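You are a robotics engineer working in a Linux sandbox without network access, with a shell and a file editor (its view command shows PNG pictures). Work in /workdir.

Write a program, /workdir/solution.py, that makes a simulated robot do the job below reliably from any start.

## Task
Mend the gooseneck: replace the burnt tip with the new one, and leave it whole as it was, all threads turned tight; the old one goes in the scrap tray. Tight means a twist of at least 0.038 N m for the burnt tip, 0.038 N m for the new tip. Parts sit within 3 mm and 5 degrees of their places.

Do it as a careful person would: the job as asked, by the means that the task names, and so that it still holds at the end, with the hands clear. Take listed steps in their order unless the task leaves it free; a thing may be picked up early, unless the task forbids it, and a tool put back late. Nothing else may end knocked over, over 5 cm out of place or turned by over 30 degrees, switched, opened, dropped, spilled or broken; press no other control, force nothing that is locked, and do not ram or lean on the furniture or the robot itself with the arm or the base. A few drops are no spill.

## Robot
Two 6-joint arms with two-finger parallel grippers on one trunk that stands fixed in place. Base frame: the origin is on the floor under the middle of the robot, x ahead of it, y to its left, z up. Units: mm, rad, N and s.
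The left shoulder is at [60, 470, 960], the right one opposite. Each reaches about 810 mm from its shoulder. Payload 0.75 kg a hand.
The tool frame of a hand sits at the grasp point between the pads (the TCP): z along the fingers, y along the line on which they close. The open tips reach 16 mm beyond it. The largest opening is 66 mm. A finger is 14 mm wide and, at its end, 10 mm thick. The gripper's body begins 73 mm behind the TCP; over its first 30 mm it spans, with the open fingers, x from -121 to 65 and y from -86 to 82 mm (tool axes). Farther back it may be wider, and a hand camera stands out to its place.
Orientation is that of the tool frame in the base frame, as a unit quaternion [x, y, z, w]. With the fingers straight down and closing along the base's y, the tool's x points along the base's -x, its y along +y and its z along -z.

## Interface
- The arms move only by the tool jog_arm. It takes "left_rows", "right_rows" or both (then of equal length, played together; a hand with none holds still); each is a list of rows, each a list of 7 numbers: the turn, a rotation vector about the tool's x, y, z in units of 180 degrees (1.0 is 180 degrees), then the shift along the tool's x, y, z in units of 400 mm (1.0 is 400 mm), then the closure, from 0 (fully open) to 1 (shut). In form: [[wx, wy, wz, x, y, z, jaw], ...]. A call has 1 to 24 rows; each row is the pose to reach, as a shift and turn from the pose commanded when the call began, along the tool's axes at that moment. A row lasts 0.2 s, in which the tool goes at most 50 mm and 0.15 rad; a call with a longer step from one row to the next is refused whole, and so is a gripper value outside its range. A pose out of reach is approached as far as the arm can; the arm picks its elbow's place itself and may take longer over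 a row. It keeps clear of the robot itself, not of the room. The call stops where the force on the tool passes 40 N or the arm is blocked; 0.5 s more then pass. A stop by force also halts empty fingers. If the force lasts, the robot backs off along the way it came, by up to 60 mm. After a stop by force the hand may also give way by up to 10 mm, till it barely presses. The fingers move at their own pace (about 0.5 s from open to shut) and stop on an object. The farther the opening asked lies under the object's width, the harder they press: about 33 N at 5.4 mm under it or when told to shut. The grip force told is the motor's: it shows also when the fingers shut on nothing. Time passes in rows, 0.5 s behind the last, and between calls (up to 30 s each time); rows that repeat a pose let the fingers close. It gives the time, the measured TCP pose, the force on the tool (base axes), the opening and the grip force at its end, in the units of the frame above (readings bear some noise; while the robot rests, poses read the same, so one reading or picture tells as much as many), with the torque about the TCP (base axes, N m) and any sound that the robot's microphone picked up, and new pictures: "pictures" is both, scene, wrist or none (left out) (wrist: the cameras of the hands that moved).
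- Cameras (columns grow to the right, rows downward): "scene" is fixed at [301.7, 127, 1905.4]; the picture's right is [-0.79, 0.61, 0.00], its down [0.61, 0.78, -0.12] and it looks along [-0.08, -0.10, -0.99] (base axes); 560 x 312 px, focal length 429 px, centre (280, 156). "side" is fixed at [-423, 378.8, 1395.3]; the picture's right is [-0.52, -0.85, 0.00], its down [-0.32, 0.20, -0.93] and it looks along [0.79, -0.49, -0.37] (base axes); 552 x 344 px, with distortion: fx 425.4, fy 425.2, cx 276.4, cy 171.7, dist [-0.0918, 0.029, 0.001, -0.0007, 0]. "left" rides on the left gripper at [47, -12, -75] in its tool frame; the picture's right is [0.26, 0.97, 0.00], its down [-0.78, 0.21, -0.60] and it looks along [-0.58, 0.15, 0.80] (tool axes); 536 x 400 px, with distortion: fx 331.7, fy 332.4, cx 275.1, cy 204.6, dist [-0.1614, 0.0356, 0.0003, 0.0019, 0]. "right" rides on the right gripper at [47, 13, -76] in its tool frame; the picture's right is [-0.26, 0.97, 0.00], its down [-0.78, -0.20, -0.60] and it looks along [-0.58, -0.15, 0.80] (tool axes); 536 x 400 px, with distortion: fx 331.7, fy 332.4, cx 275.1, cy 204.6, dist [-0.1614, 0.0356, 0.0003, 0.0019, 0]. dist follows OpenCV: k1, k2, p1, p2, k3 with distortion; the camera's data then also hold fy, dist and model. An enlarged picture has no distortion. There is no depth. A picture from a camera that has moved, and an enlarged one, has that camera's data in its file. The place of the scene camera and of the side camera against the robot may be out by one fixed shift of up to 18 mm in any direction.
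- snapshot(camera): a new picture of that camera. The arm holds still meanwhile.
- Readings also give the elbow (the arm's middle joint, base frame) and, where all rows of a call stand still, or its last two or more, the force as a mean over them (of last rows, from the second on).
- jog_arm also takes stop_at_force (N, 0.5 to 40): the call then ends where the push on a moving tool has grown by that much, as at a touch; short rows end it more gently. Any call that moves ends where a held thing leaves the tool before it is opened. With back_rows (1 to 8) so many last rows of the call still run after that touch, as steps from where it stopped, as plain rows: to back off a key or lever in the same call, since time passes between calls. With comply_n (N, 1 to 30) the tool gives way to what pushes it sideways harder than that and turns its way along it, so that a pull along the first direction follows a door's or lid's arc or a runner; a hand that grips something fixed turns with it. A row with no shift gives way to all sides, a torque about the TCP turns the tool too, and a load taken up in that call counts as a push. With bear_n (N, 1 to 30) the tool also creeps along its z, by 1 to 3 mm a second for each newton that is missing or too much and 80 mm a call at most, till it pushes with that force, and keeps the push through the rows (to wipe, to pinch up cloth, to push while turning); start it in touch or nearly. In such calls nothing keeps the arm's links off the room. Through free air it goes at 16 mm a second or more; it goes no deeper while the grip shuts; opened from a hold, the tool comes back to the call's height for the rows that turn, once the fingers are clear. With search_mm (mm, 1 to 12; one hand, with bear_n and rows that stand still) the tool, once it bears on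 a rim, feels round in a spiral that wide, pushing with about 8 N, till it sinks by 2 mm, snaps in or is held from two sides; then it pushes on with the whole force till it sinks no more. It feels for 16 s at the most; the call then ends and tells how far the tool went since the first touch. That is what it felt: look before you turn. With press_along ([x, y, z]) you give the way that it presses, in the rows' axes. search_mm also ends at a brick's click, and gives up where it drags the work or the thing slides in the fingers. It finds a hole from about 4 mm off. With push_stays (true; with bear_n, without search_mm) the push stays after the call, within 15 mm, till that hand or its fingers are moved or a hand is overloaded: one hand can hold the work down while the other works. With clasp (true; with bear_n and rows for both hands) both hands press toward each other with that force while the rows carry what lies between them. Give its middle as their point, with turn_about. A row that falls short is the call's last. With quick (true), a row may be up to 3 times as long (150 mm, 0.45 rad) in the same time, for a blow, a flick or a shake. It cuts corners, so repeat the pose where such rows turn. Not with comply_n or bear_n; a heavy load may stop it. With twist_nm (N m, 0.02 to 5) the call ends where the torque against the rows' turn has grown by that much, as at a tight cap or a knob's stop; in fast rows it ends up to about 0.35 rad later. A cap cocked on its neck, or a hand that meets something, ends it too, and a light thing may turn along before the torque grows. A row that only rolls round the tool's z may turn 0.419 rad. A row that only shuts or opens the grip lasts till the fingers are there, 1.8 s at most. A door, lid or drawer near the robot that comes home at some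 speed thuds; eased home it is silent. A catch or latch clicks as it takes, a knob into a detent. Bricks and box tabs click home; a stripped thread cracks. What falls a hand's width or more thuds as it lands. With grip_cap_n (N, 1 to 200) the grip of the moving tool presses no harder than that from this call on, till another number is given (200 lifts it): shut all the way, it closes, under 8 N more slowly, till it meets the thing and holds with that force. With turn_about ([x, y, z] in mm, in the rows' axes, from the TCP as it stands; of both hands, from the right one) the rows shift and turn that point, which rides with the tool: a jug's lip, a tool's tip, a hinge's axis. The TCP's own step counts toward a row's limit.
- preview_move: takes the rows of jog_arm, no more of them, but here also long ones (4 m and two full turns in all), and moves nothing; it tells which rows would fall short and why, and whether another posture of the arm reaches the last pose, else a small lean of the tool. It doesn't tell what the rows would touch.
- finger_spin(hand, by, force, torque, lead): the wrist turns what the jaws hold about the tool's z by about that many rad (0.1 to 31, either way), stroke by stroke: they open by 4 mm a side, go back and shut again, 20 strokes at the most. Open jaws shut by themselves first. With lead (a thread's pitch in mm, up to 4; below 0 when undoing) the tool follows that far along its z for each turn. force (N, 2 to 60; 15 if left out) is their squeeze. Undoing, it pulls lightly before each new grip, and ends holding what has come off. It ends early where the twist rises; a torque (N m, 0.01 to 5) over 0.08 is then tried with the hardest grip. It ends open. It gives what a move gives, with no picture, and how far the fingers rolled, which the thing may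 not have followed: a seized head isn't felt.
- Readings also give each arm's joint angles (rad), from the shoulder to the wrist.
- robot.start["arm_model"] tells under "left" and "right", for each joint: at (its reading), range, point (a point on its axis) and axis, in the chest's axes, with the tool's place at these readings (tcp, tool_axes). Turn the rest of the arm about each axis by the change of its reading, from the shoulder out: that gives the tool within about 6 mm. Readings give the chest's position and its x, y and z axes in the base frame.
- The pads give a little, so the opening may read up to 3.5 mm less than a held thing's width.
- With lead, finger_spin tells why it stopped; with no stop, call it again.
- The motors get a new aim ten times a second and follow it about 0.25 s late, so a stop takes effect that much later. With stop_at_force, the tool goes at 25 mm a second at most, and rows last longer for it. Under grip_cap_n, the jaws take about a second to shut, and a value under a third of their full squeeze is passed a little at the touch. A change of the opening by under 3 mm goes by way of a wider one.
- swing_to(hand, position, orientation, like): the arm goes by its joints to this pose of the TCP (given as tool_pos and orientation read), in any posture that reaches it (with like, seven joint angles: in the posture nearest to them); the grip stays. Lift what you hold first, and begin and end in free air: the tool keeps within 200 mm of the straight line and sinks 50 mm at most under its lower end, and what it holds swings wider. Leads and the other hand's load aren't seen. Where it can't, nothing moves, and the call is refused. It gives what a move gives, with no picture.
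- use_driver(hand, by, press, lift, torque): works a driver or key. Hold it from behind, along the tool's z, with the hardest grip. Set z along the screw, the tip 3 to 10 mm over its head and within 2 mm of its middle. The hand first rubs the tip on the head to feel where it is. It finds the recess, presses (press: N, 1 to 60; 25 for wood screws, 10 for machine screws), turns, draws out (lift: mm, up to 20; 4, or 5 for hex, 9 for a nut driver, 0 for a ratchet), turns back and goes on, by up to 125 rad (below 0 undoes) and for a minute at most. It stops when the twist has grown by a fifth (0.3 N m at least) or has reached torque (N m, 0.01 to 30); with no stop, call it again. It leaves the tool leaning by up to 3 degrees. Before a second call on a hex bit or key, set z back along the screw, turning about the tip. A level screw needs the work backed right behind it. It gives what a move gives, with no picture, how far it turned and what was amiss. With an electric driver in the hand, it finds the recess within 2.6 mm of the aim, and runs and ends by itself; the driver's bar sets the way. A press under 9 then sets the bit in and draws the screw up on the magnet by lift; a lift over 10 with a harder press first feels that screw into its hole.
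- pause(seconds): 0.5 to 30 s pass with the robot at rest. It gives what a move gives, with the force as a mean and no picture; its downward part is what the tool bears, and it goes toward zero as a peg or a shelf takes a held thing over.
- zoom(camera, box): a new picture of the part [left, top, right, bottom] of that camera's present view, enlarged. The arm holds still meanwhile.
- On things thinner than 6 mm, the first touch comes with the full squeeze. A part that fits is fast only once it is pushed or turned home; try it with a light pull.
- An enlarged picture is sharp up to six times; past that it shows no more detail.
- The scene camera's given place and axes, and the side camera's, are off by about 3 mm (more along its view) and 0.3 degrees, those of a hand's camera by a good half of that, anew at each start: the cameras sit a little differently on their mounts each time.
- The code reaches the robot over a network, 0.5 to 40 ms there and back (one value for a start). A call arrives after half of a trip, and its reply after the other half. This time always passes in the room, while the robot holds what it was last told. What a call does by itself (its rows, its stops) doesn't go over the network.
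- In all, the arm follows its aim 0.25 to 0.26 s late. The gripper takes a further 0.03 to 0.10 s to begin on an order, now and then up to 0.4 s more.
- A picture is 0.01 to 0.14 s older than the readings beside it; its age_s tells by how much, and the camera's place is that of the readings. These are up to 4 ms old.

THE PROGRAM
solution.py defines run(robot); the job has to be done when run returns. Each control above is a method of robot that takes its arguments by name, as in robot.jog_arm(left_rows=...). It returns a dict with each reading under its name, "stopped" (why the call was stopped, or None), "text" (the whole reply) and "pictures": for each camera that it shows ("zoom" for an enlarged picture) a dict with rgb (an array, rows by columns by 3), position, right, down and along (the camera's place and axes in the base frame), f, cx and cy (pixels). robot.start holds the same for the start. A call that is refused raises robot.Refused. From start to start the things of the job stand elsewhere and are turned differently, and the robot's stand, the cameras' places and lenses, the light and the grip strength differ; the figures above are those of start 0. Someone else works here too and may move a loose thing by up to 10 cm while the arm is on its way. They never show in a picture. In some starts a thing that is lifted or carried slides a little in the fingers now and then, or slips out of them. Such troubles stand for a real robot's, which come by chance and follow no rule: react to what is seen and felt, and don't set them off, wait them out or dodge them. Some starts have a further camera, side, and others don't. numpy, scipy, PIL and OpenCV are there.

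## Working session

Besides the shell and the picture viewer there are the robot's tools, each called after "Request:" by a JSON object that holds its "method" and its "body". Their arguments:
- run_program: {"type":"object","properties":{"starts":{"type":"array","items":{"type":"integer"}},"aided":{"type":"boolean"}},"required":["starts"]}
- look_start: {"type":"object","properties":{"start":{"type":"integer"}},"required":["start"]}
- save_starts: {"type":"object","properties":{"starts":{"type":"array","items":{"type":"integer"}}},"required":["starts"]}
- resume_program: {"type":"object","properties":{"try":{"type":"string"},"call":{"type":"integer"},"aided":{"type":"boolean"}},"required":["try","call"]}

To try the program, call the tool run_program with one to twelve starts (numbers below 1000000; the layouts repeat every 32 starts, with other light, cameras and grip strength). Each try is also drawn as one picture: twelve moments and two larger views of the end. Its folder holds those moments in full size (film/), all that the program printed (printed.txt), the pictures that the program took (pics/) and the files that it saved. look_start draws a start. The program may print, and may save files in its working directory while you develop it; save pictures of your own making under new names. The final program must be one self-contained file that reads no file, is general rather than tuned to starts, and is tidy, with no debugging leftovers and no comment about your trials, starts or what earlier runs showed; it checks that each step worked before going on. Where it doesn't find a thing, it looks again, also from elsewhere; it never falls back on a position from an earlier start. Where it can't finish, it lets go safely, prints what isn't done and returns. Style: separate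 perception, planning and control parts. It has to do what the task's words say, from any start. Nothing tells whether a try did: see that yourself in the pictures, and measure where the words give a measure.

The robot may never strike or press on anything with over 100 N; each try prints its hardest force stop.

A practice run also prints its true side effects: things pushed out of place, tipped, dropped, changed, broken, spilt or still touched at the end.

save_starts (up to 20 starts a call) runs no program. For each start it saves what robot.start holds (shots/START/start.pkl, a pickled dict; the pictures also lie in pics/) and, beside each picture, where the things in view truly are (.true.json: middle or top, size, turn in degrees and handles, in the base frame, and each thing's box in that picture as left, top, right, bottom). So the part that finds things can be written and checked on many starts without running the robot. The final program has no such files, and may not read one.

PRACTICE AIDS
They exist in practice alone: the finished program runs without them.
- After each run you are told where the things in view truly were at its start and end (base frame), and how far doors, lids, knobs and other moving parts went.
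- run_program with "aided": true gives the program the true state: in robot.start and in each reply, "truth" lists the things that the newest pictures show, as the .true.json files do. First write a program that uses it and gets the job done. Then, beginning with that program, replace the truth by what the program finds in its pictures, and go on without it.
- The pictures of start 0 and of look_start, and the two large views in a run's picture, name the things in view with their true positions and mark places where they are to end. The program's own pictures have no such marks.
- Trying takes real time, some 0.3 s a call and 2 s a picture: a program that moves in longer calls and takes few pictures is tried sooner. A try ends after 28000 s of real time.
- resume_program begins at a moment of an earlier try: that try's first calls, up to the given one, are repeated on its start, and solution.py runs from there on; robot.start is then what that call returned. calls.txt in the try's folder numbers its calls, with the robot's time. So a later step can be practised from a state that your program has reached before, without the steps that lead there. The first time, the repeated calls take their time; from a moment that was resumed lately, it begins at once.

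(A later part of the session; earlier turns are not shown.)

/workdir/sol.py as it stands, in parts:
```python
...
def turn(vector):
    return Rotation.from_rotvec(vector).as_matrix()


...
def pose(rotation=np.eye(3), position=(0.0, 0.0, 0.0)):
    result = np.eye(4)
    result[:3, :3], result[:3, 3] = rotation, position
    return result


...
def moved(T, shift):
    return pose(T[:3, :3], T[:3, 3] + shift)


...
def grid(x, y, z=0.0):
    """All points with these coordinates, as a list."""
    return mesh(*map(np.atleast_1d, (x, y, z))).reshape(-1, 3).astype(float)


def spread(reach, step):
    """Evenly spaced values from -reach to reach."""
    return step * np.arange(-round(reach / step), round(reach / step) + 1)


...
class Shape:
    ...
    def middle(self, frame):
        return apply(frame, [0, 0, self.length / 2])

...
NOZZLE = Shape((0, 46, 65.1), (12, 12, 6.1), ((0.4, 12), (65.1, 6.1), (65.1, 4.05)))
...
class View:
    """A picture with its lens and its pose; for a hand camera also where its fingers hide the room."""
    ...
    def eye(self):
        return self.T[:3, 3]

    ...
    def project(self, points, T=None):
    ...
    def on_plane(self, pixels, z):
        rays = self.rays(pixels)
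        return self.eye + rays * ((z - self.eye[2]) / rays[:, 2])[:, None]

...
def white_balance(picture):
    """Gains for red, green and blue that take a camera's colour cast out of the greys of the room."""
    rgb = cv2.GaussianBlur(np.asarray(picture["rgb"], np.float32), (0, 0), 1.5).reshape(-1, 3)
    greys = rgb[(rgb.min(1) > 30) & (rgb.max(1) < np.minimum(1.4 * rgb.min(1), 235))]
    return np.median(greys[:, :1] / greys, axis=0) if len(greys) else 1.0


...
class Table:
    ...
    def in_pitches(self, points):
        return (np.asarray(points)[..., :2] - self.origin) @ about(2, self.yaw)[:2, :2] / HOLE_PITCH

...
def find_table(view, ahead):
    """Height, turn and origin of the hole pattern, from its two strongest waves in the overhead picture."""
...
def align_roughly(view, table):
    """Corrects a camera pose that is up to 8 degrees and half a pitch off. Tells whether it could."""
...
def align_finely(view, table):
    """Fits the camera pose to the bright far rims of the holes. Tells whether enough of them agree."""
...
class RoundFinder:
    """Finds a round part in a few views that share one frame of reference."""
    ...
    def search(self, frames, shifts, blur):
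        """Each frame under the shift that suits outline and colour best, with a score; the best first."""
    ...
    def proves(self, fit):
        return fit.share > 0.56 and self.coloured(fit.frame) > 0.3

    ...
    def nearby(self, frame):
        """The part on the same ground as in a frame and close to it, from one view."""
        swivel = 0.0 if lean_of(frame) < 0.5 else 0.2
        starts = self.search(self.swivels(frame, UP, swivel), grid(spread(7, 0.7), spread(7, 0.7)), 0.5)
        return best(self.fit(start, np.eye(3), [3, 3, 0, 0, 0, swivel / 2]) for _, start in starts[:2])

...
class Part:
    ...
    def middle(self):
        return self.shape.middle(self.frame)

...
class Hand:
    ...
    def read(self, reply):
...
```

```bash
cd /workdir; cp old/sol052.py solution.py; for s in 445 441 424 432; do echo == $s; grep -nE 'nozzle|confirm|PRINT' runs/055_start$s/trace.txt | cut -c1-170; done
```

```text
== 445
7: 17  39.6 neck nozzle True 0.94/0.80 [ 0.   0.  92.3] ax[ 0.1  0.  57.3]
11: 25  55.7 == take_nozzle_off real 255
12: 25  55.7 pick left nozzle [ 0.   0.  92.3] ax[ 0.   0.  57.3] lean 10 cost 1.5 [-1.   0.6  0.7 -0.   1.7  0. ]
14: 31 102.7 confirm True 0.94/0.71 [ 0.3 -0.1  0. ]
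17: 41 116.4 shut nozzle 23.2 hold [ 6.6 -0.  36.7] [-10.2   0.  -56.4]
71:166 336.9 confirm True 0.80/0.94 [-0.2 -0.5  0. ]
82:198 385.3 confirm True 0.96/0.91 [-0.7 -0.1  0. ]
128:308 522.9 == put_nozzle_on real 896
129:308 522.9 pick left nozzle [ 75.  175.3   0. ] ax[ 0.  -0.  57.3] lean 10 cost 0.5 [-0.7  0.3  1.6 -0.   1.1  0.1]
131:313 540.0 confirm True 0.96/0.87 [-0.2  0.   0. ]
133:322 551.6 shut nozzle 23.5 hold [ 5.5 -0.  36.6] [-10.1   0.  -56.4]
147:358 600.9 neck nozzle True 0.94/0.77 [ 0.3 -0.3 92. ] ax[-0.1  0.2 57.3]
149:362 613.8 PRINT The gooseneck is mended.
== 441
7: 19  41.9 neck nozzle True 0.89/0.93 [ 0.  0. 92.] ax[ 0.1  0.  57.3]
11: 28  57.7 == take_nozzle_off real 197
12: 28  57.7 pick right nozzle [ 0.   0.  92.3] ax[ 0.   0.  57.3] lean 5 cost 0.8 [ 0.9  0.5  0.9  0.   1.7 -0.1]
14: 34  85.2 confirm True 0.92/0.91 [-0.1 -0.2  0. ]
17: 39  94.2 shut nozzle 23.4 hold [ 2.7  0.  35.9] [ -4.9  -0.  -57.1]
69:145 298.6 confirm True 0.92/0.89 [-1.3  0.1  0. ]
81:171 342.9 confirm True 0.93/0.95 [-0.4  0.7  0. ]
115:274 468.6 == put_nozzle_on real 799
116:274 468.6 pick right nozzle [ 73.1 -76.4   0.1] ax[ 0.   0.  57.3] lean 5 cost 0.2 [ 0.7  0.5  1.3  0.   1.3 -0.1]
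118:280 478.0 confirm True 0.96/0.90 [ 0.3 -0.2  0. ]
121:286 485.7 shut nozzle 23.5 hold [ 2.2 -0.  34.9] [ -5.    0.  -57.1]
134:320 532.8 neck nozzle True 0.86/0.95 [ 0.1  0.1 92.3] ax[ 0.   0.5 57.3]
136:324 547.0 PRINT The gooseneck is mended.
== 424
7: 18  37.3 neck nozzle True 0.92/0.81 [ 0.   0.  92.3] ax[ 0.2  0.  57.3]
11: 27  64.9 == take_nozzle_off real 210
12: 27  64.9 pick left nozzle [ 0.   0.  92.3] ax[ 0.   0.  57.3] lean 15 cost 1.3 [-0.9  0.5  0.9  0.   1.5 -0.1]
14: 32  97.1 confirm True 0.90/0.83 [-0.1  0.2  0. ]
17: 40 107.9 shut nozzle 22.8 hold [ 7.7  0.  35.5] [-14.7  -0.  -55.4]
68:161 311.1 confirm True 0.96/0.97 [ 0.5 -0.   0. ]
104:263 435.9 == put_nozzle_on real 729
105:263 435.9 pick left nozzle [-21.5 175.3  -0. ] ax[ 0.  -0.  57.3] lean 15 cost 0.4 [-0.7  0.   1.9 -0.   1.   0.1]
107:268 452.1 confirm True 0.98/0.78 [-0.2 -0.5  0. ]
109:274 459.8 shut nozzle 22.9 hold [ 7.9 -0.  35.2] [-14.9   0.  -55.3]
122:311 510.1 neck nozzle True 0.92/0.91 [ 0.2 -0.2 92.1] ax[ 0.3 -0.1 57.3]
124:315 523.9 PRINT The gooseneck is mended.
== 432
7: 17  36.6 neck nozzle True 0.90/0.97 [ 0.   0.  91.9] ax[ 0.1  0.  57.3]
10: 25  48.9 == take_nozzle_off real 201
11: 25  48.9 pick right nozzle [ 0.   0.  92.3] ax[ 0.   0.  57.3] lean 10 cost 1.3 [ 0.9  0.6  0.8 -0.   1.6  0.1]
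13: 31  88.3 confirm True 0.96/0.93 [-0.  -0.1  0. ]
16: 41 102.0 shut nozzle 22.9 hold [ 4.6 -0.  36. ] [ -9.8   0.  -56.5]
68:159 316.8 confirm True 0.91/0.95 [-0.7 -0.5  0. ]
79:189 370.7 confirm True 0.97/0.96 [ 0.3 -0.4  0. ]
114:289 495.9 == put_nozzle_on real 824
115:289 495.9 pick right nozzle [  73.7 -125.8    0.1] ax[ 0.  -0.  57.3] lean 10 cost 0.4 [ 0.6  0.4  1.3 -0.   1.2  0.1]
117:295 509.2 confirm True 0.94/0.91 [-0.4 -0.4  0. ]
120:301 517.4 shut nozzle 22.9 hold [ 5.4  0.  34.8] [-10.2  -0.  -56.4]
132:338 566.9 neck nozzle True 0.92/0.97 [ 0.2  0.2 92. ] ax[ 0.   0.  57.3]
134:342 581.1 PRINT The gooseneck is mended.
```

```bash
cd /workdir; cat runs/054_start445/pics/315_left.json; cat runs/054_start445/pics/316_zoom.json; cat > t_off.py <<'E'
import sys,json,cv2,glob,numpy as np
from sol import *
np.set_printoptions(precision=1,suppress=True,linewidth=200)
def load(d,n):
    f=glob.glob(f'runs/{d}/pics/{n}*.png')[0]; j=json.load(open(f[:-4]+'.json')); j['rgb']=cv2.imread(f)[...,::-1]; return j
d=sys.argv[1]; table=find_table(View(load(d,'000_scene')),np.array([500.,0,860]))
print(table)
for n in sys.argv[2:]:
    v=View(load(d,n)); T0=v.T.copy(); ok=align_roughly(v,table) and align_finely(v,table)
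    z=View(load(d,'%03d'%(int(n)+1)),v.T)
    f=RoundFinder([z],NOZZLE,steel)
    c=z.on_plane(z.size/2,table.z+32)[0]; c[2]=table.z
    st=f.search([pose(position=c)],grid(spread(30,0.7),spread(30,0.7)),0.5)
    fit=f.fit(st[0][1],np.eye(3),[3,3,0,0,0,0])
    print(n,ok,'eye',v.eye,'d',v.eye-T0[:3,3],'zoom centre',c,'fit',fit.frame[:3,3],'%.2f'%fit.share,'pitches',np.round(table.in_pitches(fit.frame[:3,3])%1,2).tolist())
E
python3 t_off.py 054_start445 315 324 331; python3 t_off.py 054_start441 314 321;  python3 t_off.py 053_start424 322 329; python3 t_off.py 053_start432 337 345
```

```text
{"position": [365.3, 205.0, 1024.6], "right": [0.5287, 0.8488, -0.0013], "down": [0.5606, -0.348, 0.7513], "along": [0.6373, -0.3979, -0.6599], "f": 331.7, "cx": 275.1, "cy": 204.6, "fy": 332.4, "dist": [-0.1614, 0.0356, 0.0003, 0.0019, 0], "model": "radial", "age_s": 0.033}{"position": [365.3, 205.0, 1024.7], "right": [0.5288, 0.8488, -0.0014], "down": [0.5605, -0.348, 0.7514], "along": [0.6373, -0.398, -0.6598], "f": 621.0, "cx": 239.3, "cy": 421.0, "age_s": 0.037}Table(z=np.float64(841.8782395291191), origin=array([508.9,  -0. ]), yaw=np.float64(0.0018832618493514162))
315 True eye [ 377.1  207.6 1018.8] d [11.8  2.6 -5.8] zoom centre [439.5 171.3 841.9] fit [433.5 175.2 841.9] 0.96 pitches [0.5, 0.51]
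324 True eye [ 383.6  204.8 1016.8] d [12.   2.7 -6. ] zoom centre [445.1 170.4 841.9] fit [433.6 175.2 841.9] 0.95 pitches [0.5, 0.51]
331 True eye [ 380.7  206.6 1018.5] d [12.   2.6 -5.9] zoom centre [443.5 170.3 841.9] fit [433.5 175.2 841.9] 0.97 pitches [0.5, 0.51]
Table(z=np.float64(835.2200374743857), origin=array([510.5,  -1.1]), yaw=np.float64(-0.01752611899220856))
314 True eye [ 387.5 -155.3 1016.1] d [  9.2  -1.  -15.5] zoom centre [ 436.6 -125.2  835.2] fit [ 441.5 -129.8  835.2] 0.97 pitches [0.67, 0.4]
321 True eye [ 393.2 -160.1 1016.3] d [  9.3  -1.1 -15.4] zoom centre [ 442.6 -130.   835.2] fit [ 441.6 -129.8  835.2] 0.94 pitches [0.67, 0.4]
Table(z=np.float64(826.1057460006529), origin=array([502.1,   9.1]), yaw=np.float64(-0.016311833277922846))
322 True eye [ 322.7  274.9 1002.9] d [  2.5  12.7 -20.8] zoom centre [399.9 225.6 826.1] fit [383.8 240.5 826.1] 0.96 pitches [0.56, 0.59]
329 True eye [ 325.1  279.3 1001.8] d [  2.5  12.5 -21.1] zoom centre [401.8 231.2 826.1] fit [383.8 240.6 826.1] 0.97 pitches [0.56, 0.59]
Table(z=np.float64(839.8220325491656), origin=array([507.4,   9.6]), yaw=np.float64(-0.0018832618493514197))
337 True eye [ 426.8 -186.2 1011. ] d [ 12.    7.8 -13.6] zoom centre [ 493.8 -162.8  839.8] fit [ 485.7 -173.6  839.8] 0.98 pitches [0.57, 0.33]
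345 True eye [ 430.4 -143.3 1012.1] d [ 12.4  57.6 -13.6] zoom centre [ 498.9 -120.9  839.8] fit [ 485.8 -123.7  839.8] 0.96 pitches [0.57, 0.33]
```

```bash
cd /workdir; cat > t_off2.py <<'E'
import sys,json,cv2,glob,numpy as np
from sol import *
np.set_printoptions(precision=1,suppress=True,linewidth=200)
def load(d,n):
    f=glob.glob(f'runs/{d}/pics/{n}*.png')[0]; j=json.load(open(f[:-4]+'.json')); j['rgb']=cv2.imread(f)[...,::-1]; return j
d=sys.argv[1]; table=find_table(View(load(d,'000_scene')),np.array([500.,0,860]))
rng=np.random.default_rng(0)
for n in sys.argv[2:]:
    v=View(load(d,n)); ok=align_roughly(v,table) and align_finely(v,table); T=v.T.copy()
    P=v.on_plane(np.array([290.,60]),table.z)[0]; pix=v.project(P)
    for k in range(24):
        s=rng.uniform(0.3,2)
        v.T=T0=pose(turn(rng.normal(0,0.008*s,3))@T[:3,:3],T[:3,3]+rng.normal(0,2*s,3)); e0=v.on_plane(pix,table.z)[0]-P
        a=align_finely(v,table); b=None
        if not a: v.T=T0; b=align_roughly(v,table) and align_finely(v,table)
        print(n,'prior err',e0,'fine',a,'rough',b,'err',v.on_plane(pix,table.z)[0]-P,v.eye-T[:3,3])
E
python3 t_off2.py 054_start445 315
```

```text
315 prior err [-1.6  0.1  0. ] fine True rough None err [0. 0. 0.] [ 0.1  0.  -0.1]
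315 prior err [ 2.8 -9.3  0. ] fine False rough True err [0. 0. 0.] [ 0.   0.  -0.1]
315 prior err [2.4 1.3 0. ] fine True rough None err [ 0. -0.  0.] [ 0.   0.  -0.1]
315 prior err [-0.3 -0.8  0. ] fine True rough None err [0. 0. 0.] [ 0.   0.  -0.1]
315 prior err [2.  1.6 0. ] fine True rough None err [0. 0. 0.] [ 0.   0.  -0.1]
315 prior err [ 3.8 -3.1  0. ] fine True rough None err [ 0. -0.  0.] [ 0. -0. -0.]
315 prior err [4.7 5.5 0. ] fine True rough None err [ 0. -0.  0.] [ 0.  -0.  -0.1]
315 prior err [ 6. -4.  0.] fine False rough True err [ 0. -0.  0.] [ 0.  -0.  -0.1]
315 prior err [ 2.1 -2.6  0. ] fine True rough None err [0. 0. 0.] [ 0.   0.  -0.1]
315 prior err [2.4 4.3 0. ] fine True rough None err [0. 0. 0.] [ 0.   0.  -0.1]
315 prior err [ 1.9 -2.2  0. ] fine True rough None err [0. 0. 0.] [ 0.  0. -0.]
315 prior err [-5.5  0.1  0. ] fine False rough True err [0. 0. 0.] [ 0.   0.1 -0.1]
315 prior err [-3.5  7.7  0. ] fine False rough True err [0. 0. 0.] [ 0.   0.  -0.1]
315 prior err [ 5.2 -0.   0. ] fine True rough None err [ 0. -0.  0.] [ 0.  0. -0.]
315 prior err [-0.1 -4.5  0. ] fine True rough None err [0. 0. 0.] [ 0.   0.  -0.1]
315 prior err [-1.4 -6.2  0. ] fine True rough None err [0.1 0.  0. ] [0.2 0.3 0. ]
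315 prior err [3.3 1.8 0. ] fine True rough None err [ 0. -0.  0.] [ 0. -0. -0.]
315 prior err [-4.9  1.4  0. ] fine False rough True err [0. 0. 0.] [ 0.   0.  -0.1]
315 prior err [-1.3 -1.2  0. ] fine True rough None err [0. 0. 0.] [ 0.1  0.1 -0.1]
315 prior err [1.3 5.7 0. ] fine True rough None err [ 0. -0.  0.] [ 0.   0.  -0.1]
315 prior err [-0.1  2.6  0. ] fine True rough None err [0. 0. 0.] [ 0.   0.  -0.1]
315 prior err [0.7 1.4 0. ] fine True rough None err [0. 0. 0.] [ 0.1  0.  -0.1]
315 prior err [ 0.9 -2.7  0. ] fine True rough None err [0. 0. 0.] [ 0.1  0.  -0.1]
315 prior err [ 8.8 -1.5  0. ] fine False rough True err [0. 0. 0.] [ 0.   0.1 -0.1]
```

```bash
cd /workdir; cat > t_off3.py <<'E'
import sys,json,cv2,glob,numpy as np
from sol import *
np.set_printoptions(precision=1,suppress=True,linewidth=200)
def load(d,n):
    f=glob.glob(f'runs/{d}/pics/{n}*.png')[0]; j=json.load(open(f[:-4]+'.json')); j['rgb']=cv2.imread(f)[...,::-1]; return j
d=sys.argv[1]; table=find_table(View(load(d,'000_scene')),np.array([500.,0,860]))
g=white_balance(load(d,'000_left'))
rng=np.random.default_rng(0)
for n in sys.argv[2:]:
    v=View(load(d,n),gains=g); T0=v.T.copy(); ok=align_roughly(v,table) and align_finely(v,table)
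    z=View(load(d,'%03d'%(int(n)+1)),v.T,g); f=RoundFinder([z],NOZZLE,steel)
    F=pose(position=[433.5,175.2,table.z])
    print(n,'zoom f',z.focal,z.centre,'box from nozzle middle', v.project(NOZZLE.middle(F)), (v.centre+0.5)-(z.centre+0.5)*v.focal[0]/z.focal[0], z.size*v.focal[0]/z.focal[0])
    for k in range(6):
        P=moved(F,np.r_[rng.normal(0,1.5*k,2),0]); fit=f.nearby(P); print('  ',P[:3,3]-F[:3,3],fit.frame[:3,3]-F[:3,3],'%.2f'%fit.share,f.proves(fit))
E
python3 t_off3.py 054_start445 315 324 331; sed -n 272,300p runs/054_start445/calls.txt; sed -n 1,171p src/j_room.py
```

```text
315 zoom f [621. 621.] [238.8 420.5] box from nozzle middle [291.   73.6] [147.3 -20.3] [286.3 211.5]
   [0. 0. 0.] [-0.  0.  0.] 0.96 True
   [1.  0.2 0. ] [-0.  0.  0.] 0.96 True
   [-1.6  1.1  0. ] [-0.  0.  0.] 0.96 True
   [5.9 4.3 0. ] [-0.  0.  0.] 0.96 True
   [-4.2 -7.6  0. ] [-0.  0.  0.] 0.96 True
   [-4.7  0.3  0. ] [-0.  0.  0.] 0.96 True
324 zoom f [617. 617.] [231.3 418.5] box from nozzle middle [290.6  62.4] [150.5 -20.7] [288.2 212.9]
   [0. 0. 0.] [ 0.1 -0.   0. ] 0.95 True
   [-1.9 -1.1  0. ] [ 0.1 -0.   0. ] 0.95 True
   [-1.6 -0.9  0. ] [ 0.1 -0.   0. ] 0.95 True
   [1.9 4.7 0. ] [ 0.1 -0.   0. ] 0.95 True
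   [-0.8  8.2  0. ] [ 0.1 -0.   0. ] 0.95 True
   [-5.   2.6  0. ] [ 0.1 -0.   0. ] 0.95 True
331 zoom f [614.1 614.1] [234.7 416.4] box from nozzle middle [290.9  66.3] [148.1 -20.6] [289.5 213.9]
   [0. 0. 0.] [ 0. -0.  0.] 0.96 True
   [-1.1 -1.4  0. ] [ 0. -0.  0.] 0.97 True
   [-1.4  0.7  0. ] [ 0. -0.  0.] 0.97 True
   [-4.5 -0.9  0. ] [ 0. -0.  0.] 0.97 True
   [-1.   3.2  0. ] [ 0. -0.  0.] 0.96 True
   [1.6 2.7 0. ] [ 0. -0.  0.] 0.97 True
272 457.7 s zoom
273 461.7 s jog_arm
274 462.8 s pause
275 462.8 s snapshot
276 464.4 s zoom
277 477.0 s jog_arm
278 480.4 s jog_arm
279 481.4 s pause
280 481.4 s snapshot
281 483.5 s zoom
282 485.8 s pause
283 487.1 s jog_arm
284 498.9 s jog_arm
285 500.3 s jog_arm
286 501.3 s pause
287 502.3 s pause
288 502.3 s snapshot
289 502.5 s zoom
290 504.9 s pause
291 506.3 s jog_arm
292 517.7 s jog_arm
293 519.1 s jog_arm
294 520.1 s pause
295 520.1 s snapshot
296 520.2 s zoom
297 523.0 s jog_arm
298 524.1 s pause
299 525.1 s pause
300 525.1 s snapshot
# ======================================================================================================
# Planning: what stands in the room
# ======================================================================================================

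CLUTTER_HEIGHT = 45.0


@dataclass(eq=False)
class Part:
    """A loose or fitted round part, and the frame in which it was last known to be."""
    name: str
    shape: Shape
    colour: Callable
    seat: float                        # height of its foot when fitted
    grip_height: float
    frame: np.ndarray = None
    resting: bool = False              # still in that frame: neither held nor lost

    @property
    def middle(self):
        return self.shape.middle(self.frame)

    @property
    def lift(self):
        """How high the part is lifted from its place."""
        return self.shape.length + 10

    def axis_points(self):
        return apply(self.frame, grid(0, 0, np.linspace(0.1, 1, 6) * self.shape.length))

    def span(self, hold):
        """The part's size between the pads when it has this frame in the tool frame."""
        return self.shape.length if endwise(hold) else self.shape.width

    def centred(self, hold):
        """A frame in the tool frame, once the flat pads have squared the part up."""
        axis = unit(hold[:3, 2] * ([0, 1, 0] if endwise(hold) else [1, 0, 1]))
        squared = pose(turn(np.cross(hold[:3, 2], axis)) @ hold[:3, :3])
        return moved(squared, self.shape.middle(hold) * [1, 0, 1] - self.shape.middle(squared))


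def endwise(hold):
    """Whether the pads press on the two ends of a part that has this frame in the tool frame."""
    return abs(hold[1, 2]) > 0.7


def solid(frame, low, high, rounding=0.0):
    """A box between two corners in a frame, grown by a radius."""
    low, high = np.array(low, float), np.array(high, float)
    return frame @ pose(position=(low + high) / 2), (high - low) / 2, rounding


def rod(frame, start, end, radius):
    length = np.linalg.norm(np.subtract(end, start))
    return solid(frame @ axis_frame(start, np.subtract(end, start)), (0, 0, 0), (0, 0, length), radius)


def gooseneck_solids(frame):
    plate, bolt, clamp = ((-72, -35, 0), (30, 119, 8)), ((-9, -9, 8), (9, 9, 17)), ((-23, 70, 8), (23, 114, 52))
    flange, holder = ((-31, -130, 0), (-1, -66, 3)), ((-31, -113, 0), (-1, -83, 15))
    neck, nut = ((0, 0, 78), (0, 58, 40), 9), ((0, 52, 42), (0, 68, 33), 20)
    collar, diffuser = ((0, 0, 80), (0, 0, 84), 11.5), ((0, 0, 92), (0, 0, 118), 8.3)
    return ([solid(frame, *box) for box in (plate, bolt, clamp, flange, holder)]
            + [rod(frame, *line) for line in (neck, nut, collar, diffuser)])


def tray_solids(frame):
    x, y = TRAY_SIZE / 2 - 2
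    walls = [((-x, -y), (x, -y)), ((-x, y), (x, y)), ((-x, -y), (-x, y)), ((x, -y), (x, y))]
    return ([solid(frame, (*low, 0), (*high, TRAY_HEIGHT - 2), 3.0) for low, high in walls]
            + [solid(frame, (-x, -y, 0), (x, y, TRAY_FLOOR))])


class Obstacles:
    """Distances to the table and to the solids on it."""

    def __init__(self, table, solids):
        self.table = table
        frames, self.halves, self.roundings = (np.array(column) for column in zip(*solids))
        self.axes = frames[:, :3, :3].transpose(1, 0, 2).reshape(3, -1)
        self.offsets = np.einsum("si,sij->sj", frames[:, :3, 3], frames[:, :3, :3])

    def to_solids(self, points):
        beyond = abs((points @ self.axes).reshape(len(points), len(self.halves), 3) - self.offsets) - self.halves
        outside = np.maximum(beyond, 0)
        return (np.sqrt(np.einsum("nsi,nsi->ns", outside, outside)) - self.roundings).min(1)

    def distance(self, points):
        return np.minimum(self.to_solids(points), points[:, 2] - self.table.z)

    def ground(self, point):
        """Height of what lies under a point."""
        line = point - np.arange(0, point[2] - self.table.z + 1, 0.25)[:, None] * UP
        return line[np.argmax(self.distance(line) <= 0.1), 2]

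    def blocks(self, eye, points):
        """The share of the points that are hidden from the eye."""
        sight = points[:, None] + unit(eye - points)[:, None] * np.arange(4.0, 200.0, 4.0)[:, None]
        return (self.to_solids(sight.reshape(-1, 3)).reshape(len(points), -1).min(1) < 1.5).mean()


@dataclass
class Room:
    table: Table
    gooseneck: np.ndarray
    chart: Chart
    parts: list
    tray: np.ndarray = None

    def on_axis(self, height):
        """An upright frame on the axis of nozzle and tip."""
        return moved(self.gooseneck, height * UP)

    def on_neck(self, part, reach=12):
        x, y, z = part.middle - self.gooseneck[:3, 3]
        return np.hypot(x, y) < reach and z > 90

    def seat_is_free(self, part):
        return not any(other.resting and other.seat == part.seat and self.on_neck(other) for other in self.parts)

    def on_table(self, point):
        """Near the gooseneck or bare parts of the table, and not inside the clutter or the gooseneck's clamp."""
        marks = np.r_[self.chart.bare_squares, [self.gooseneck[:3, 3]]]
        near = np.linalg.norm((marks - point)[:, :2], axis=1).min() < 3.5 * HOLE_PITCH
        return near and self.obstacles(*self.parts).to_solids(np.r_[point[:2], self.table.z + 30][None])[0] > 0

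    def taken(self, point):
        """Whether a part is known to rest at a point."""
        return any(part.resting and np.linalg.norm((point - part.middle)[:2]) < 10 for part in self.parts)

    def bedded(self, part, frame):
        """A measured frame made to agree with what the part stands or lies on."""
        if lean_of(frame) < 0.08:
            frame = pose(turn(np.cross(frame[:3, 2], UP)) @ frame[:3, :3], frame[:3, 3])
        gap = part.shape.surface(frame, 2.0)[:, 2].min() - self.obstacles(*self.parts).ground(part.shape.middle(frame))
        return moved(frame, -gap * UP) if abs(gap) < 2.5 else frame

    def in_tray(self, part):
        frame = inverse(self.tray) @ part.frame
        between_walls = (abs(part.shape.middle(frame)[:2]) < TRAY_SIZE / 2 - 5).all()
        return between_walls and part.shape.surface(frame)[:, 2].min() < TRAY_HEIGHT - 5

    def obstacles(self, *ignored):
        solids = gooseneck_solids(self.gooseneck) + ([] if self.tray is None else tray_solids(self.tray))
        for frame, size in self.chart.clutter:
            solids.append(solid(frame, (*-size / 2, 0), (*size / 2, CLUTTER_HEIGHT), 4.0))
        for part in self.parts:
            if part.resting and part not in ignored:
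                radius = part.shape.width / 2
                solids.append(rod(part.frame, (0, 0, radius / 2), (0, 0, part.shape.length - 0.8 * radius), radius))
        return Obstacles(self.table, solids)

    def free_spots(self, part, shoulders):
        """Other bare places for a part, with a cost that grows where they are cramped, lonely or far away."""
        spots = self.chart.bare_squares
        room = self.obstacles(part).to_solids(spots + 3 * UP)
        neighbours = (np.linalg.norm(spots[:, None] - spots, axis=-1) < 1.5 * HOLE_PITCH).sum(1)
        way = np.linalg.norm(spots - self.gooseneck[:3, 3], axis=1)
        reach = np.max([np.linalg.norm((spots - shoulder)[:, :2], axis=1) for shoulder in shoulders], 0)
        costs = np.maximum(55 - room, 0) / 40 + (9 - neighbours) * 0.04 + way / 400 + np.maximum(reach - 540, 0) / 100
        elsewhere = np.linalg.norm((spots - part.middle)[:, :2], axis=1) > 12
        return [(costs[k] - costs.min(), spots[k]) for k in np.argsort(costs) if room[k] > 28 and elsewhere[k]]

    def tray_places(self):
        """Frames just over the tray's floor from which a tip, let go, tips over inside it; with costs."""
        places = []
        for lean, azimuth, gap in grid([0.45, 0.8, np.pi / 2], spread(np.pi, np.pi / 8)[1:], [4, 9, 14]):
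            foot = (TRAY_FLOOR + gap + 6 * lean) * UP - 13 * level(azimuth)
            axis = np.cos(lean) * UP + np.sin(lean) * level(azimuth)
            places.append((gap / 20, self.tray @ axis_frame(foot, axis)))
        return places
```

```bash
cd /workdir; ls runs/*/trace.txt | sed 's/_start.*//' | sort | uniq -c | tail -14; python3 - <<'E'
import glob,re,collections
c=collections.Counter(); n=0
for f in sorted(glob.glob('runs/0[3-5]*/trace.txt')):
    if f[5:8]<'036': continue
    L=open(f).read().split('\n'); n+=1
    for i,l in enumerate(L):
        if ' confirm ' in l: c['confirms']+=1
        if re.search(r'look . False',l):
            nxt=L[i+1].split()[2] if len(L[i+1].split())>2 else ''
            c[nxt]+=1
            print(f[5:17],l[:70],'|',L[i+1][:70])
print(n,c)
E
grep -n "PLAY *=\|PLAY," src/*.py | head -3; grep -B3 -A14 -n "not seen in the tray" runs/055_start438/trace.txt | cut -c1-200
```

```text
     12 runs/024
     12 runs/025
     12 runs/026
     12 runs/027
      1 runs/031
      8 runs/037
      3 runs/039
      8 runs/043
      6 runs/044
      8 runs/045
      1 runs/047
      8 runs/050
     12 runs/051
      7 runs/055
037_start280 122 189.1 look r False (0, 0) [-0.2 -0.6 -1.5] z70 | 123 189.1 hold q 0.85/0.95 [ 0.5  0.1 26.8] [  0.7   0.  -57.3] foot [
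037_start280 143 219.9 look r False (0, 0) [0. 0. 0.] z34 | 144 221.6 settle 1 [ 0.4 -0.4  0.1] F [-0.4  0.1 -0.8]
037_start281 135 208.2 look r False (0, 0) [-0.   0.2  0.6] z71 | 136 208.2 hold q 0.91/0.97 [-1.4  0.  25.7] [  0.7  -0.2 -57.3] foot [
037_start281 162 259.6 look l False (0, 0) [-0.2 -0.2  0. ] z33 | 165 264.0 settle 3 [0.4 0.4 0.7] F [-1.8  1.3  0.3]
037_start281 175 279.8 look l False (0, 0) [0. 0. 0.] z31 | 176 279.8 hold q 0.91/0.44 [ 5.9  0.2 26.7] [-20.5   0.2 -53.5] foot [
037_start281 189 302.2 look r False (0, 0) [0. 0. 0.] z28 | 195 310.6 settle 6 [-0.2 -0.5 -1.7] F [-2.2 -2.5 -0.2]
039_start285 175 284.2 look l False (0, 0) [0. 0. 0.] z25 | 181 292.6 settle 6 [ 0.6  0.6 -0.7] F [ 3.3 -4.9  0.3]
039_start285 191 306.8 look l False (0, 0) [0. 0. 0.] z33 | 192 306.8 hold q 0.78/0.46 [ 8.   0.  25.4] [-25.3   0.4 -51.4] foot [
039_start287 146 234.0 look r False (0, 0) [-0.1  0.3  0.2] z71 | 147 234.0 hold q 0.72/0.49 [-0.3 -0.3 24.9] [  0.7   0.1 -57.3] foot [
039_start287 329 517.1 look r False (0, 0) [0.4 0.1 0.1] z25 | 332 521.8 settle 3 [ 0.3 -0.2 -0.1] F [-1.9 -1.4 -1.3]
039_start287 338 540.6 look r False (0, 0) [0. 0. 0.] z103 | 339 540.6 hold q 0.81/0.48 [26.2  0.2 22.1] [-50.1  -0.4 -27.9] foot [
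039_start287 342 545.2 look r False (0, 0) [0. 0. 0.] z36 | 343 545.2 hold q 0.84/0.29 [26.1  0.2 22.3] [-50.1  -0.4 -27.9] foot [
039_start288 186 280.9 look l False (0, 0) [0. 0. 0.] z33 | 191 287.8 settle 5 [ 0.2 -0.3  0.3] F [ 1.2 -2.   0.5]
043_start281 125 203.7 look r False (0, 0) [0. 0. 0.] z73 | 126 203.7 hold q 0.90/0.96 [-0.8 -0.1 25.2] [  0.5  -0.  -57.3] foot [
043_start281 150 255.8 look l False (0, 0) [-0.3  0.2 -0.1] z33 | 153 260.2 settle 3 [-0.8  0.3 -0.5] F [-2.   1.7 -1.7]
043_start281 163 276.2 look l False (0, 0) [-0.3  0.3 -0.1] z30 | 164 276.2 hold q 0.86/0.35 [ 4.2  0.2 25.5] [-20.1   0.3 -53.6] foot [
043_start281 178 300.3 look r False (0, 0) [0.3 0.3 0.6] z27 | 181 304.7 settle 3 [ 0.2  0.5 -1.3] F [ 3.3  3.2 -0.3]
043_start285 160 275.0 look l False (0, 0) [0. 0. 0.] z27 | 164 280.5 settle 4 [0.4 0.8 1. ] F [-4.7  6.   0. ]
043_start285 173 294.6 look l False (0, 0) [ 0.3 -0.2  0.2] z32 | 174 294.6 hold q 0.78/0.49 [ 7.9  0.1 26. ] [-25.1   0.3 -51.5] foot [
043_start317 198 343.4 look l False (0, 0) [ 0.1 -0.1  0.7] z24 | 202 348.9 settle 4 [ 0.2 -0.6 -0.1] F [ 3.7 -4.4  1.1]
043_start319 220 380.5 look r False (0, 0) [-0.1  0.1 -0. ] z32 | 221 380.5 hold q 0.86/0.67 [ 4.2 -0.1 26.3] [-13.5   0.2 -55.7] foot [
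043_start320 251 507.8 look r False (0, 0) [0.2 0.2 0.3] z103 | 255 514.4 look r True (0, 0) [ 0.8  1.7 -0. ] z102
043_start320 318 653.1 look r False (0, 0) [0. 0. 0.] z102 | 321 658.3 look r False (0, 0) [0. 0. 0.] z100
043_start320 321 658.3 look r False (0, 0) [0. 0. 0.] z100 | 325 670.0 look r True (0, 0) [-0.5  0.3  0.8] z103
043_start320 333 683.6 look r False (0, 0) [0.  0.  1.1] z100 | 336 687.9 look r False (0, 0) [0. 0. 0.] z76
043_start320 336 687.9 look r False (0, 0) [0. 0. 0.] z76 | 339 693.6 look r False (0, 0) [0. 0. 0.] z80
043_start320 339 693.6 look r False (0, 0) [0. 0. 0.] z80 | 339 693.6 measure nozzle [ 288.1 -279.2   12. ] False 0 False
043_start320 412 841.5 look r False (0, 0) [0. 0. 0.] z102 | 421 860.7 look r True (0, 0) [ 0.9 -0.1 -0.3] z101
043_start320 640 1340.0 look r False (0, 0) [0.3 0.2 0. ] z103 | 644 1346.3 look r False (0, 0) [ 0.1  0.6 -0.1] z102
043_start320 644 1346.3 look r False (0, 0) [ 0.1  0.6 -0.1] z102 | 648 1354.8 look r True (0, 0) [-0.3  0.2 -0.9] z103
043_start320 740 1536.5 look r False (0, 0) [-0.1 -0.1  0.3] z101 | 743 1542.1 look r False (0, 0) [0. 0. 0.] z100
043_start320 743 1542.1 look r False (0, 0) [0. 0. 0.] z100 | 747 1553.8 look r True (0, 0) [-0.1 -2.   0.6] z103
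043_start320 869 1808.8 look l False (0, 0) [ 0.4 -0.5  0.9] z102 | 873 1812.5 look l False (0, 0) [ 0.3 -0.3  0.5] z102
043_start320 873 1812.5 look l False (0, 0) [ 0.3 -0.3  0.5] z102 | 877 1816.4 look l False (0, 0) [0.4 0.4 0.4] z103
043_start320 877 1816.4 look l False (0, 0) [0.4 0.4 0.4] z103 | 877 1816.4 measure nozzle [-220.2  387.9   12. ] False 0 False
043_start320 890 1844.7 look l False (0, 0) [0. 0. 0.] z119 | 894 1856.5 look l True (0, 0) [10.7  1.4  0. ] z100
044_start320 110 254.7 look l False (0, 0) [0. 0. 0.] z106 | 111 254.7 hold q 0.87/0.48 [24.8  0.2 26.4] [-50.2  -0.2 -27.6] foot [
044_start320 114 258.6 look l False (0, 0) [0. 0. 0.] z108 | 115 258.6 hold q 0.83/0.47 [24.8  0.1 26.2] [-50.3  -0.1 -27.5] foot [
044_start320 118 263.2 look l False (0, 0) [ 0.1 -0.6  0.3] z41 | 119 263.2 hold q 0.89/0.41 [24.8  0.1 26.3] [-50.2  -0.1 -27.6] foot [
044_start320 264 490.3 look l False (0, 0) [ 1.3 -0.7  0.9] z33 | 269 497.3 settle 5 [ 0.4 -0.4  1.3] F [-2.1  5.  -1.3]
044_start324 138 238.3 look r False (0, 0) [0.3 0.4 0.8] z29 | 139 240.0 settle 1 [ 0.4  0.2 -0.2] F [1.9 3.3 0.4]
044_start326 159 282.9 look r False (0, 0) [-0.1  0.6  0.8] z23 | 160 284.6 settle 1 [-0.4  0.5  0.8] F [ 0. -1.  0.]
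044_start326 166 297.5 look r False (0, 0) [0. 0. 0.] z68 | 167 297.5 hold q 0.75/0.61 [12.3 -0.2 24.7] [-46.8  -0.  -33.1] foot [
044_start326 171 303.1 look r False (0, 0) [0.  0.4 0.5] z31 | 172 303.1 hold q 0.76/0.74 [12.3 -0.2 24.7] [-46.7   0.  -33.2] foot [
045_start328 105 242.5 look l False (0, 0) [0. 0. 0.] z26 | 108 247.1 settle 3 [ 0.1 -0.5  0.1] F [ 2.1 -1.9 -3.2]
045_start328 114 267.0 look l False (0, 0) [ 0.  -0.8  0.3] z107 | 115 267.0 hold q 0.82/0.16 [26.5  0.1 23.1] [-48.8  -0.  -30.1] foot [
045_start328 118 271.6 look l False (0, 0) [ 0.1 -0.   0.7] z39 | 119 271.6 hold q 0.80/0.18 [26.8  0.1 22.6] [-49.1  -0.1 -29.5] foot [
045_start328 352 600.4 look l False (0, 0) [0. 0. 0.] z44 | 353 602.3 settle 1 [ 0.3 -0.2  0.8] F [ 0.9 -0.9 -1.3]
045_start349 205 389.1 look l False (0, 0) [ 0.2 -0.3  0.8] z27 | 214 401.5 settle 9 [0.9 0.6 0.3] F [ 1.9 -2.3  1.7]
045_start349 224 416.1 look l False (0, 0) [ 0.1  0.2 -0.1] z30 | 225 416.1 hold q 0.93/0.19 [ 7.1  0.1 24.4] [-25.1   0.3 -51.5] foot [
045_start349 363 619.4 look l False (0, 0) [ 0.1 -0.   0.6] z24 | 367 625.0 settle 4 [0.4 0.9 0.6] F [ 6.6 -2.9  2.5]
045_start349 372 644.6 look l False (0, 0) [ 0.1 -0.3  0.3] z103 | 373 644.6 hold q 0.83/0.16 [25.6  0.  23.4] [-49.6  -0.  -28.8] foot [
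045_start349 376 649.3 look l False (0, 0) [ 0.5 -0.2  0.4] z39 | 377 649.3 hold q 0.79/0.18 [25.6  0.  23.4] [-49.5  -0.  -28.8] foot [
045_start350  90 155.3 look r False (0, 0) [0. 0. 0.] z42 |  91 155.3 hold q 0.94/0.96 [-0.6 -0.1 36.6] [ -0.3  -0.2 -57.3] foot [
045_start352 200 336.9 look l False (0, 0) [0. 0. 0.] z34 | 201 338.6 settle 1 [ 0.   0.6 -0.7] F [ 1.2 -1.  -0.5]
047_start365 156 286.7 look r False (0, 0) [ 0.1  0.1 -0. ] z61 | 157 286.7 confirm True 0.79/0.95 [ 1.5 -2.3  0. ]
047_start365 160 290.3 look r False (0, 0) [ 1.1 -0.4  0.5] z23 | 165 297.4 settle 5 [-0.7  0.7  0.1] F [-4.8 -3.8  0.1]
050_start343 113 184.3 look r False (0, 0) [0.3 0.1 0.3] z42 | 114 184.3 hold q 0.92/0.82 [ 2.5 -0.2 35.7] [ -7.8   0.  -56.8] foot [
050_start353 564 1420.4 look l False (0, 0) [0.2 0.1 0. ] z101 | 567 1425.1 look l True (0, 0) [ 1.  -1.7  2.4] z102
050_start358  85 163.9 look r False (0, 0) [0. 0. 0.] z25 |  86 163.9 hold q 0.92/0.85 [30.2  0.2  7.5] [-57.1  -0.1  -4.2] foot [
050_start358 197 385.1 look r False (0, 0) [ 0.6 -0.4 -0.1] z25 | 198 387.1 settle 1 [0.3 0.4 0.3] F [ 0.5 -1.3 -2.6]
050_start358 204 403.5 look r False (0, 0) [ 0.4  0.1 -0.2] z70 | 205 403.5 hold q 0.75/0.53 [11.9 -0.1 26.2] [-46.7   0.2 -33.1] foot [
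050_start358 208 408.5 look r False (0, 0) [0.4 0.  0.4] z30 | 209 408.5 hold q 0.78/0.45 [12.  -0.2 26.2] [-46.6   0.4 -33.3] foot [
050_start358 334 591.4 look r False (0, 0) [0. 0. 0.] z104 | 335 591.4 hold q 0.81/0.49 [26.6  0.1 21.5] [-49.2  -0.  -29.3] foot [
050_start358 338 596.5 look r False (0, 0) [0. 0. 0.] z36 | 339 596.5 hold q 0.87/0.45 [26.6  0.  21.6] [-49.2   0.1 -29.3] foot [
050_start377 125 205.1 look r False (0, 0) [0.  0.  0.7] z70 | 126 205.1 hold q 0.82/0.93 [-0.4 -0.1 24.7] [  0.3   0.1 -57.3] foot [
050_start377 151 275.9 look l False (0, 0) [-0.2  0.2  0.3] z33 | 154 280.4 settle 3 [-0.4  0.   0.8] F [-2.1  3.2 -1.2]
050_start377 165 297.9 look l False (0, 0) [ 0.3 -0.3  0.1] z31 | 166 297.9 hold q 0.94/0.55 [ 6.6  0.2 27.8] [-20.3   0.2 -53.6] foot [
050_start384 168 295.9 look l False (0, 0) [ 0.1 -0.5  0.5] z34 | 170 299.0 settle 2 [-0.2  0.6 -0.1] F [ 1.3 -2.1 -0.3]
050_start384 278 458.3 look l False (0, 0) [-0.1  0.1 -0.1] z26 | 281 463.6 settle 3 [-0.4 -0.3 -0.9] F [ 2.3 -0.9 -3.8]
050_start384 287 495.9 look l False (0, 0) [-0.4 -0.1  0.1] z107 | 288 495.9 hold q 0.80/0.56 [25.9  0.1 21.9] [-49.8  -0.1 -28.3] foot [
050_start384 291 501.4 look l False (0, 0) [-0.4  0.2  0.4] z39 | 292 501.4 hold q 0.62/0.42 [25.9  0.1 22. ] [-49.8  -0.2 -28.3] foot [
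051_start400 154 284.6 look r False (0, 0) [0. 0. 0.] z33 | 155 284.6 hold q 0.74/0.87 [-0.2 -0.1 26.7] [ -0.4  -0.3 -57.3] foot [
051_start400 268 484.2 look r False (0, 0) [0. 0. 0.] z33 | 269 484.2 hold q 0.79/0.83 [ 6.7 -0.1 26.7] [-17.8   0.1 -54.5] foot [
051_start400 421 735.3 look r False (0, 0) [0.2 0.3 0.6] z24 | 423 738.5 settle 2 [-0.3  0.5 -0.1] F [-2.  -0.9 -1.5]
051_start400 429 762.4 look r False (0, 0) [ 0.  -0.2 -0.3] z102 | 430 762.4 hold q 0.73/0.48 [25.2 -0.1 22. ] [-49.3   0.1 -29.3] foot [
051_start400 433 767.2 look r False (0, 0) [0. 0. 0.] z39 | 434 767.2 hold q 0.76/0.51 [25.3 -0.  21.9] [-49.3   0.1 -29.3] foot [
051_start401 147 251.9 look r False (0, 0) [0. 0. 0.] z25 | 148 253.9 settle 1 [-0.6 -0.  -0.1] F [-0.8 -0.1 -1.4]
051_start401 154 268.3 look r False (0, 0) [0. 0. 0.] z69 | 155 268.3 hold q 0.75/0.31 [14.1 -0.  22.7] [-46.7  -0.  -33.3] foot [
051_start401 158 273.1 look r False (0, 0) [ 0.3  0.1 -0.3] z29 | 159 273.1 hold q 0.87/0.34 [14.1 -0.  22.7] [-46.6  -0.1 -33.3] foot [
051_start401 304 463.6 look r False (0, 0) [ 1.1 -0.5  0.5] z25 | 305 465.4 settle 1 [ 0.2 -0.   0.2] F [-1.3  0.  -0.5]
051_start401 311 480.0 look r False (0, 0) [0. 0. 0.] z105 | 312 480.0 hold q 0.78/0.62 [25.4  0.  21.8] [-49.6  -0.3 -28.8] foot [
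051_start401 315 484.6 look r False (0, 0) [0. 0. 0.] z36 | 316 484.6 hold q 0.90/0.48 [25.3  0.  21.9] [-49.5  -0.3 -28.9] foot [
051_start402 157 270.0 look r False (0, 0) [0.  0.1 0.8] z63 | 158 270.0 confirm True 0.80/0.95 [-0.7  0.5  0. ]
051_start402 161 273.5 look r False (0, 0) [ 0.3 -0.2  0. ] z24 | 163 276.6 settle 2 [-0.1  0.4  1.1] F [ 1.9  1.2 -0.5]
051_start402 201 341.7 look r False (0, 0) [0. 0. 0.] z33 | 204 346.2 settle 3 [0.5 0.6 0.4] F [0.4 1.4 0.4]
051_start403 187 331.9 look r False (0, 0) [0. 0. 0.] z33 | 190 336.1 settle 3 [ 0.1  0.4 -0.1] F [ 0.4  0.5 -0.9]
051_start403 199 350.6 look r False (0, 0) [0. 0. 0.] z33 | 200 350.6 hold q 0.94/0.87 [ 4.6 -0.3 27.4] [-15.1   0.  -55.3] foot [
051_start404  79 145.2 look r False (0, 0) [0. 0. 0.] z41 |  80 145.2 hold q 0.95/0.89 [-3.8 -0.2 35.8] [  5.    0.2 -57.1] foot [
051_start406 367 917.4 look r False (0, 0) [0.1 0.6 0.3] z103 | 371 925.1 look r True (0, 0) [-0.5 -1.   0.4] z125
051_start406 376 944.2 look r False (0, 0) [ 0.6 -0.2  0.5] z81 | 376 944.2 measure nozzle [ 111.  -282.9   12. ] False 0.31/0.99 False
051_start406 776 2073.0 look r False (0, 0) [0. 0. 0.] z122 | 780 2080.2 look r True (0, 0) [-2.9 -5.5 -3.3] z100
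051_start406 789 2107.2 look r False (0, 0) [-0.1 -0.4  0. ] z103 | 789 2107.2 measure nozzle [-168.   -95.4   12. ] False 0.15/1.00 False
051_start408 157 266.7 look r False (0, 0) [-0.1  0.4  0. ] z34 | 158 268.4 settle 1 [-0.6 -0.1 -0.9] F [-0.2 -0.5 -2. ]
051_start409 152 291.3 look l False (0, 0) [0. 0. 0.] z26 | 154 294.2 settle 2 [0.2 0.5 0.2] F [-1.6  0.8 -1.9]
051_start409 164 336.5 look l False (0, 0) [0. 0. 0.] z25 | 165 336.5 hold q 0.66/0.38 [11.4  0.1  9.7] [-55.3  -0.   14.9] foot [
051_start409 210 432.9 look l False (0, 0) [ 0.1 -0.1  0.9] z33 | 211 434.6 settle 1 [ 0.5 -0.2  0.2] F [ 0.9 -1.  -1.2]
051_start411 195 338.6 look r False (0, 0) [ 0.2 -0.2  0.2] z31 | 196 338.6 hold q 0.80/0.65 [ 9.9 -0.1 24.3] [-29.1   0.2 -49.4] foot [
051_start411 210 358.4 look r False (0, 0) [0. 0. 0.] z31 | 212 361.4 settle 2 [ 0.5  0.6 -0.5] F [ 0.4  0.2 -1. ]
055_start426 121 219.5 look r False (0, 0) [-0.2 -0.2 -0.4] z79 | 122 219.5 hold q 0.80/0.93 [-0.6 -0.2 27.1] [ -0.   -0.  -57.3] foot [
055_start426 141 270.9 look r False (0, 0) [-0.1  0.1 -0. ] z82 | 142 270.9 confirm False 0.49/0.97 [0. 0. 0.]
055_start426 210 416.8 look r False (0, 0) [0.8 0.  0.6] z43 | 212 420.2 settle 2 [ 0.3 -0.1 -0. ] F [ 0.   0.3 -1.6]
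055_start426 222 436.5 look r False (0, 0) [-0.4  0.9  0. ] z31 | 223 436.5 hold q 0.92/0.86 [ 8.6 -0.1 25.2] [-24.8  -0.2 -51.6] foot [
055_start432 145 283.0 look r False (0, 0) [0. 0. 0.] z34 | 146 283.0 hold q 0.76/0.97 [-0.1 -0.1 27. ] [ -0.2  -0.3 -57.3] foot [
055_start432 162 320.3 look l False (0, 0) [0. 0. 0.] z32 | 165 324.7 settle 3 [ 0.1 -0.1 -1.4] F [ 1.7 -3.8  0.2]
055_start438 163 340.6 look r False (0, 0) [0.4 0.3 0.5] z23 | 165 343.7 settle 2 [ 0.1  0.6 -0.7] F [1.  0.4 1. ]
055_start438 176 378.1 look r False (0, 0) [-0.2  1.   0.4] z29 | 177 378.1 hold q 0.77/0.58 [16.6 -0.1 21.8] [-52.3   0.1 -23.4] foot [
055_start438 197 416.2 look r False (0, 0) [0. 0. 0.] z70 | 198 416.2 hold q 0.74/0.36 [13.2 -0.2 25.5] [-46.9  -0.2 -32.9] foot [
055_start438 201 421.7 look r False (0, 0) [0.2 0.  0.2] z29 | 202 421.7 hold q 0.73/0.34 [13.2 -0.1 25.5] [-46.8  -0.3 -33. ] foot [
055_start441 121 227.8 look r False (0, 0) [ 0.5  0.1 -0. ] z72 | 122 227.8 hold q 0.80/0.91 [-1.  -0.3 25.9] [  0.2  -0.  -57.3] foot [
055_start441 149 303.4 look l False (0, 0) [0. 0. 0.] z34 | 151 306.6 settle 2 [ 0.5 -0.1  1. ] F [ 0.3 -1.  -1.3]
055_start441 161 324.5 look l False (0, 0) [0. 0. 0.] z31 | 162 324.5 hold q 0.86/0.42 [ 6.2  0.1 26.8] [-20.2   0.2 -53.6] foot [
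055_start441 181 353.3 look r False (0, 0) [0.5 0.6 2.9] z24 | 191 367.5 settle 10 [-0.7 -0.3  0.5] F [-5.4 -6.5 -1.9]
055_start445 170 341.2 look l False (0, 0) [ 0.1 -0.1 -0.3] z33 | 177 351.8 settle 7 [ 1.2  0.3 -0.3] F [ 1.  -3.3  0. ]
61 Counter({'confirms': 242, 'hold': 52, 'settle': 39, 'look': 16, 'measure': 4, 'confirm': 3})
src/l_plan.py:7:PLAY = 16.0                            # how much wider than a part the fingers open
src/l_plan.py:33:                   for along in (0.0, -0.23, 0.17) for back in (0.0, 6.5) for play in (PLAY, 6.0)]
64-137 268.3 look r True (0, 0) [ 0.1 -1.1 -1.6] z105
65-138 268.3 TRAY MOVED [-19.8 239.8   0. ] ax[ 0.   0.  57.3]
66-138 268.3 measure burnt tip [-14.8 234.8   9. ] False 0.55/0.93 False
67:138 268.3 PRINT Mishap in scrapping the burnt tip: the burnt tip is not seen in the tray.
68-148 295.6 look r True (0, 0) [-0.5  0.1  0.6] z102
69-153 301.3 measure burnt tip [-13.1 237.1  18.1] True 0.61/0.95 [-16.6 245.1   9.2] ax[-34.3 -45.9  -0.2]
70-153 301.3 == screw_new_tip_in real 621
71-153 301.3 pick right new tip [ 34.2 -16.7   5.5] ax[56.7  7.9 -0.5] lean 21 cost 1.4 [0.7 0.8 0.9 0.2 1.8 0.6]
72-158 335.6 look r True (0, 0) [-0.1 -1.4 -2.1] z61
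73-159 335.6 confirm True 0.79/0.91 [0.4 0.2 0. ]
74-160 337.6 settle 1 [ 0.2 -0.3 -2.9] F [ 3.3  3.9 -0.2]
75-163 340.6 look r False (0, 0) [0.4 0.3 0.5] z23
76-165 343.7 settle 2 [ 0.1  0.6 -0.7] F [1.  0.4 1. ]
77-166 344.6 shut new tip 8.7 hold [17.9 -0.  19.3] [-53.9   0.  -19.6]
78-171 372.3 look r True (0, 0) [1.5 0.7 1.3] z71
79-172 372.3 hold q 0.80/0.62 [16.7 -0.1 21.7] [-52.3   0.1 -23.4] foot [  82.8 -106.5   56.1]
80-176 378.1 look r False (0, 0) [-0.2  1.   0.4] z29
81-177 378.1 hold q 0.77/0.58 [16.6 -0.1 21.8] [-52.3   0.1 -23.4] foot [  79.8 -109.    15.9]
```

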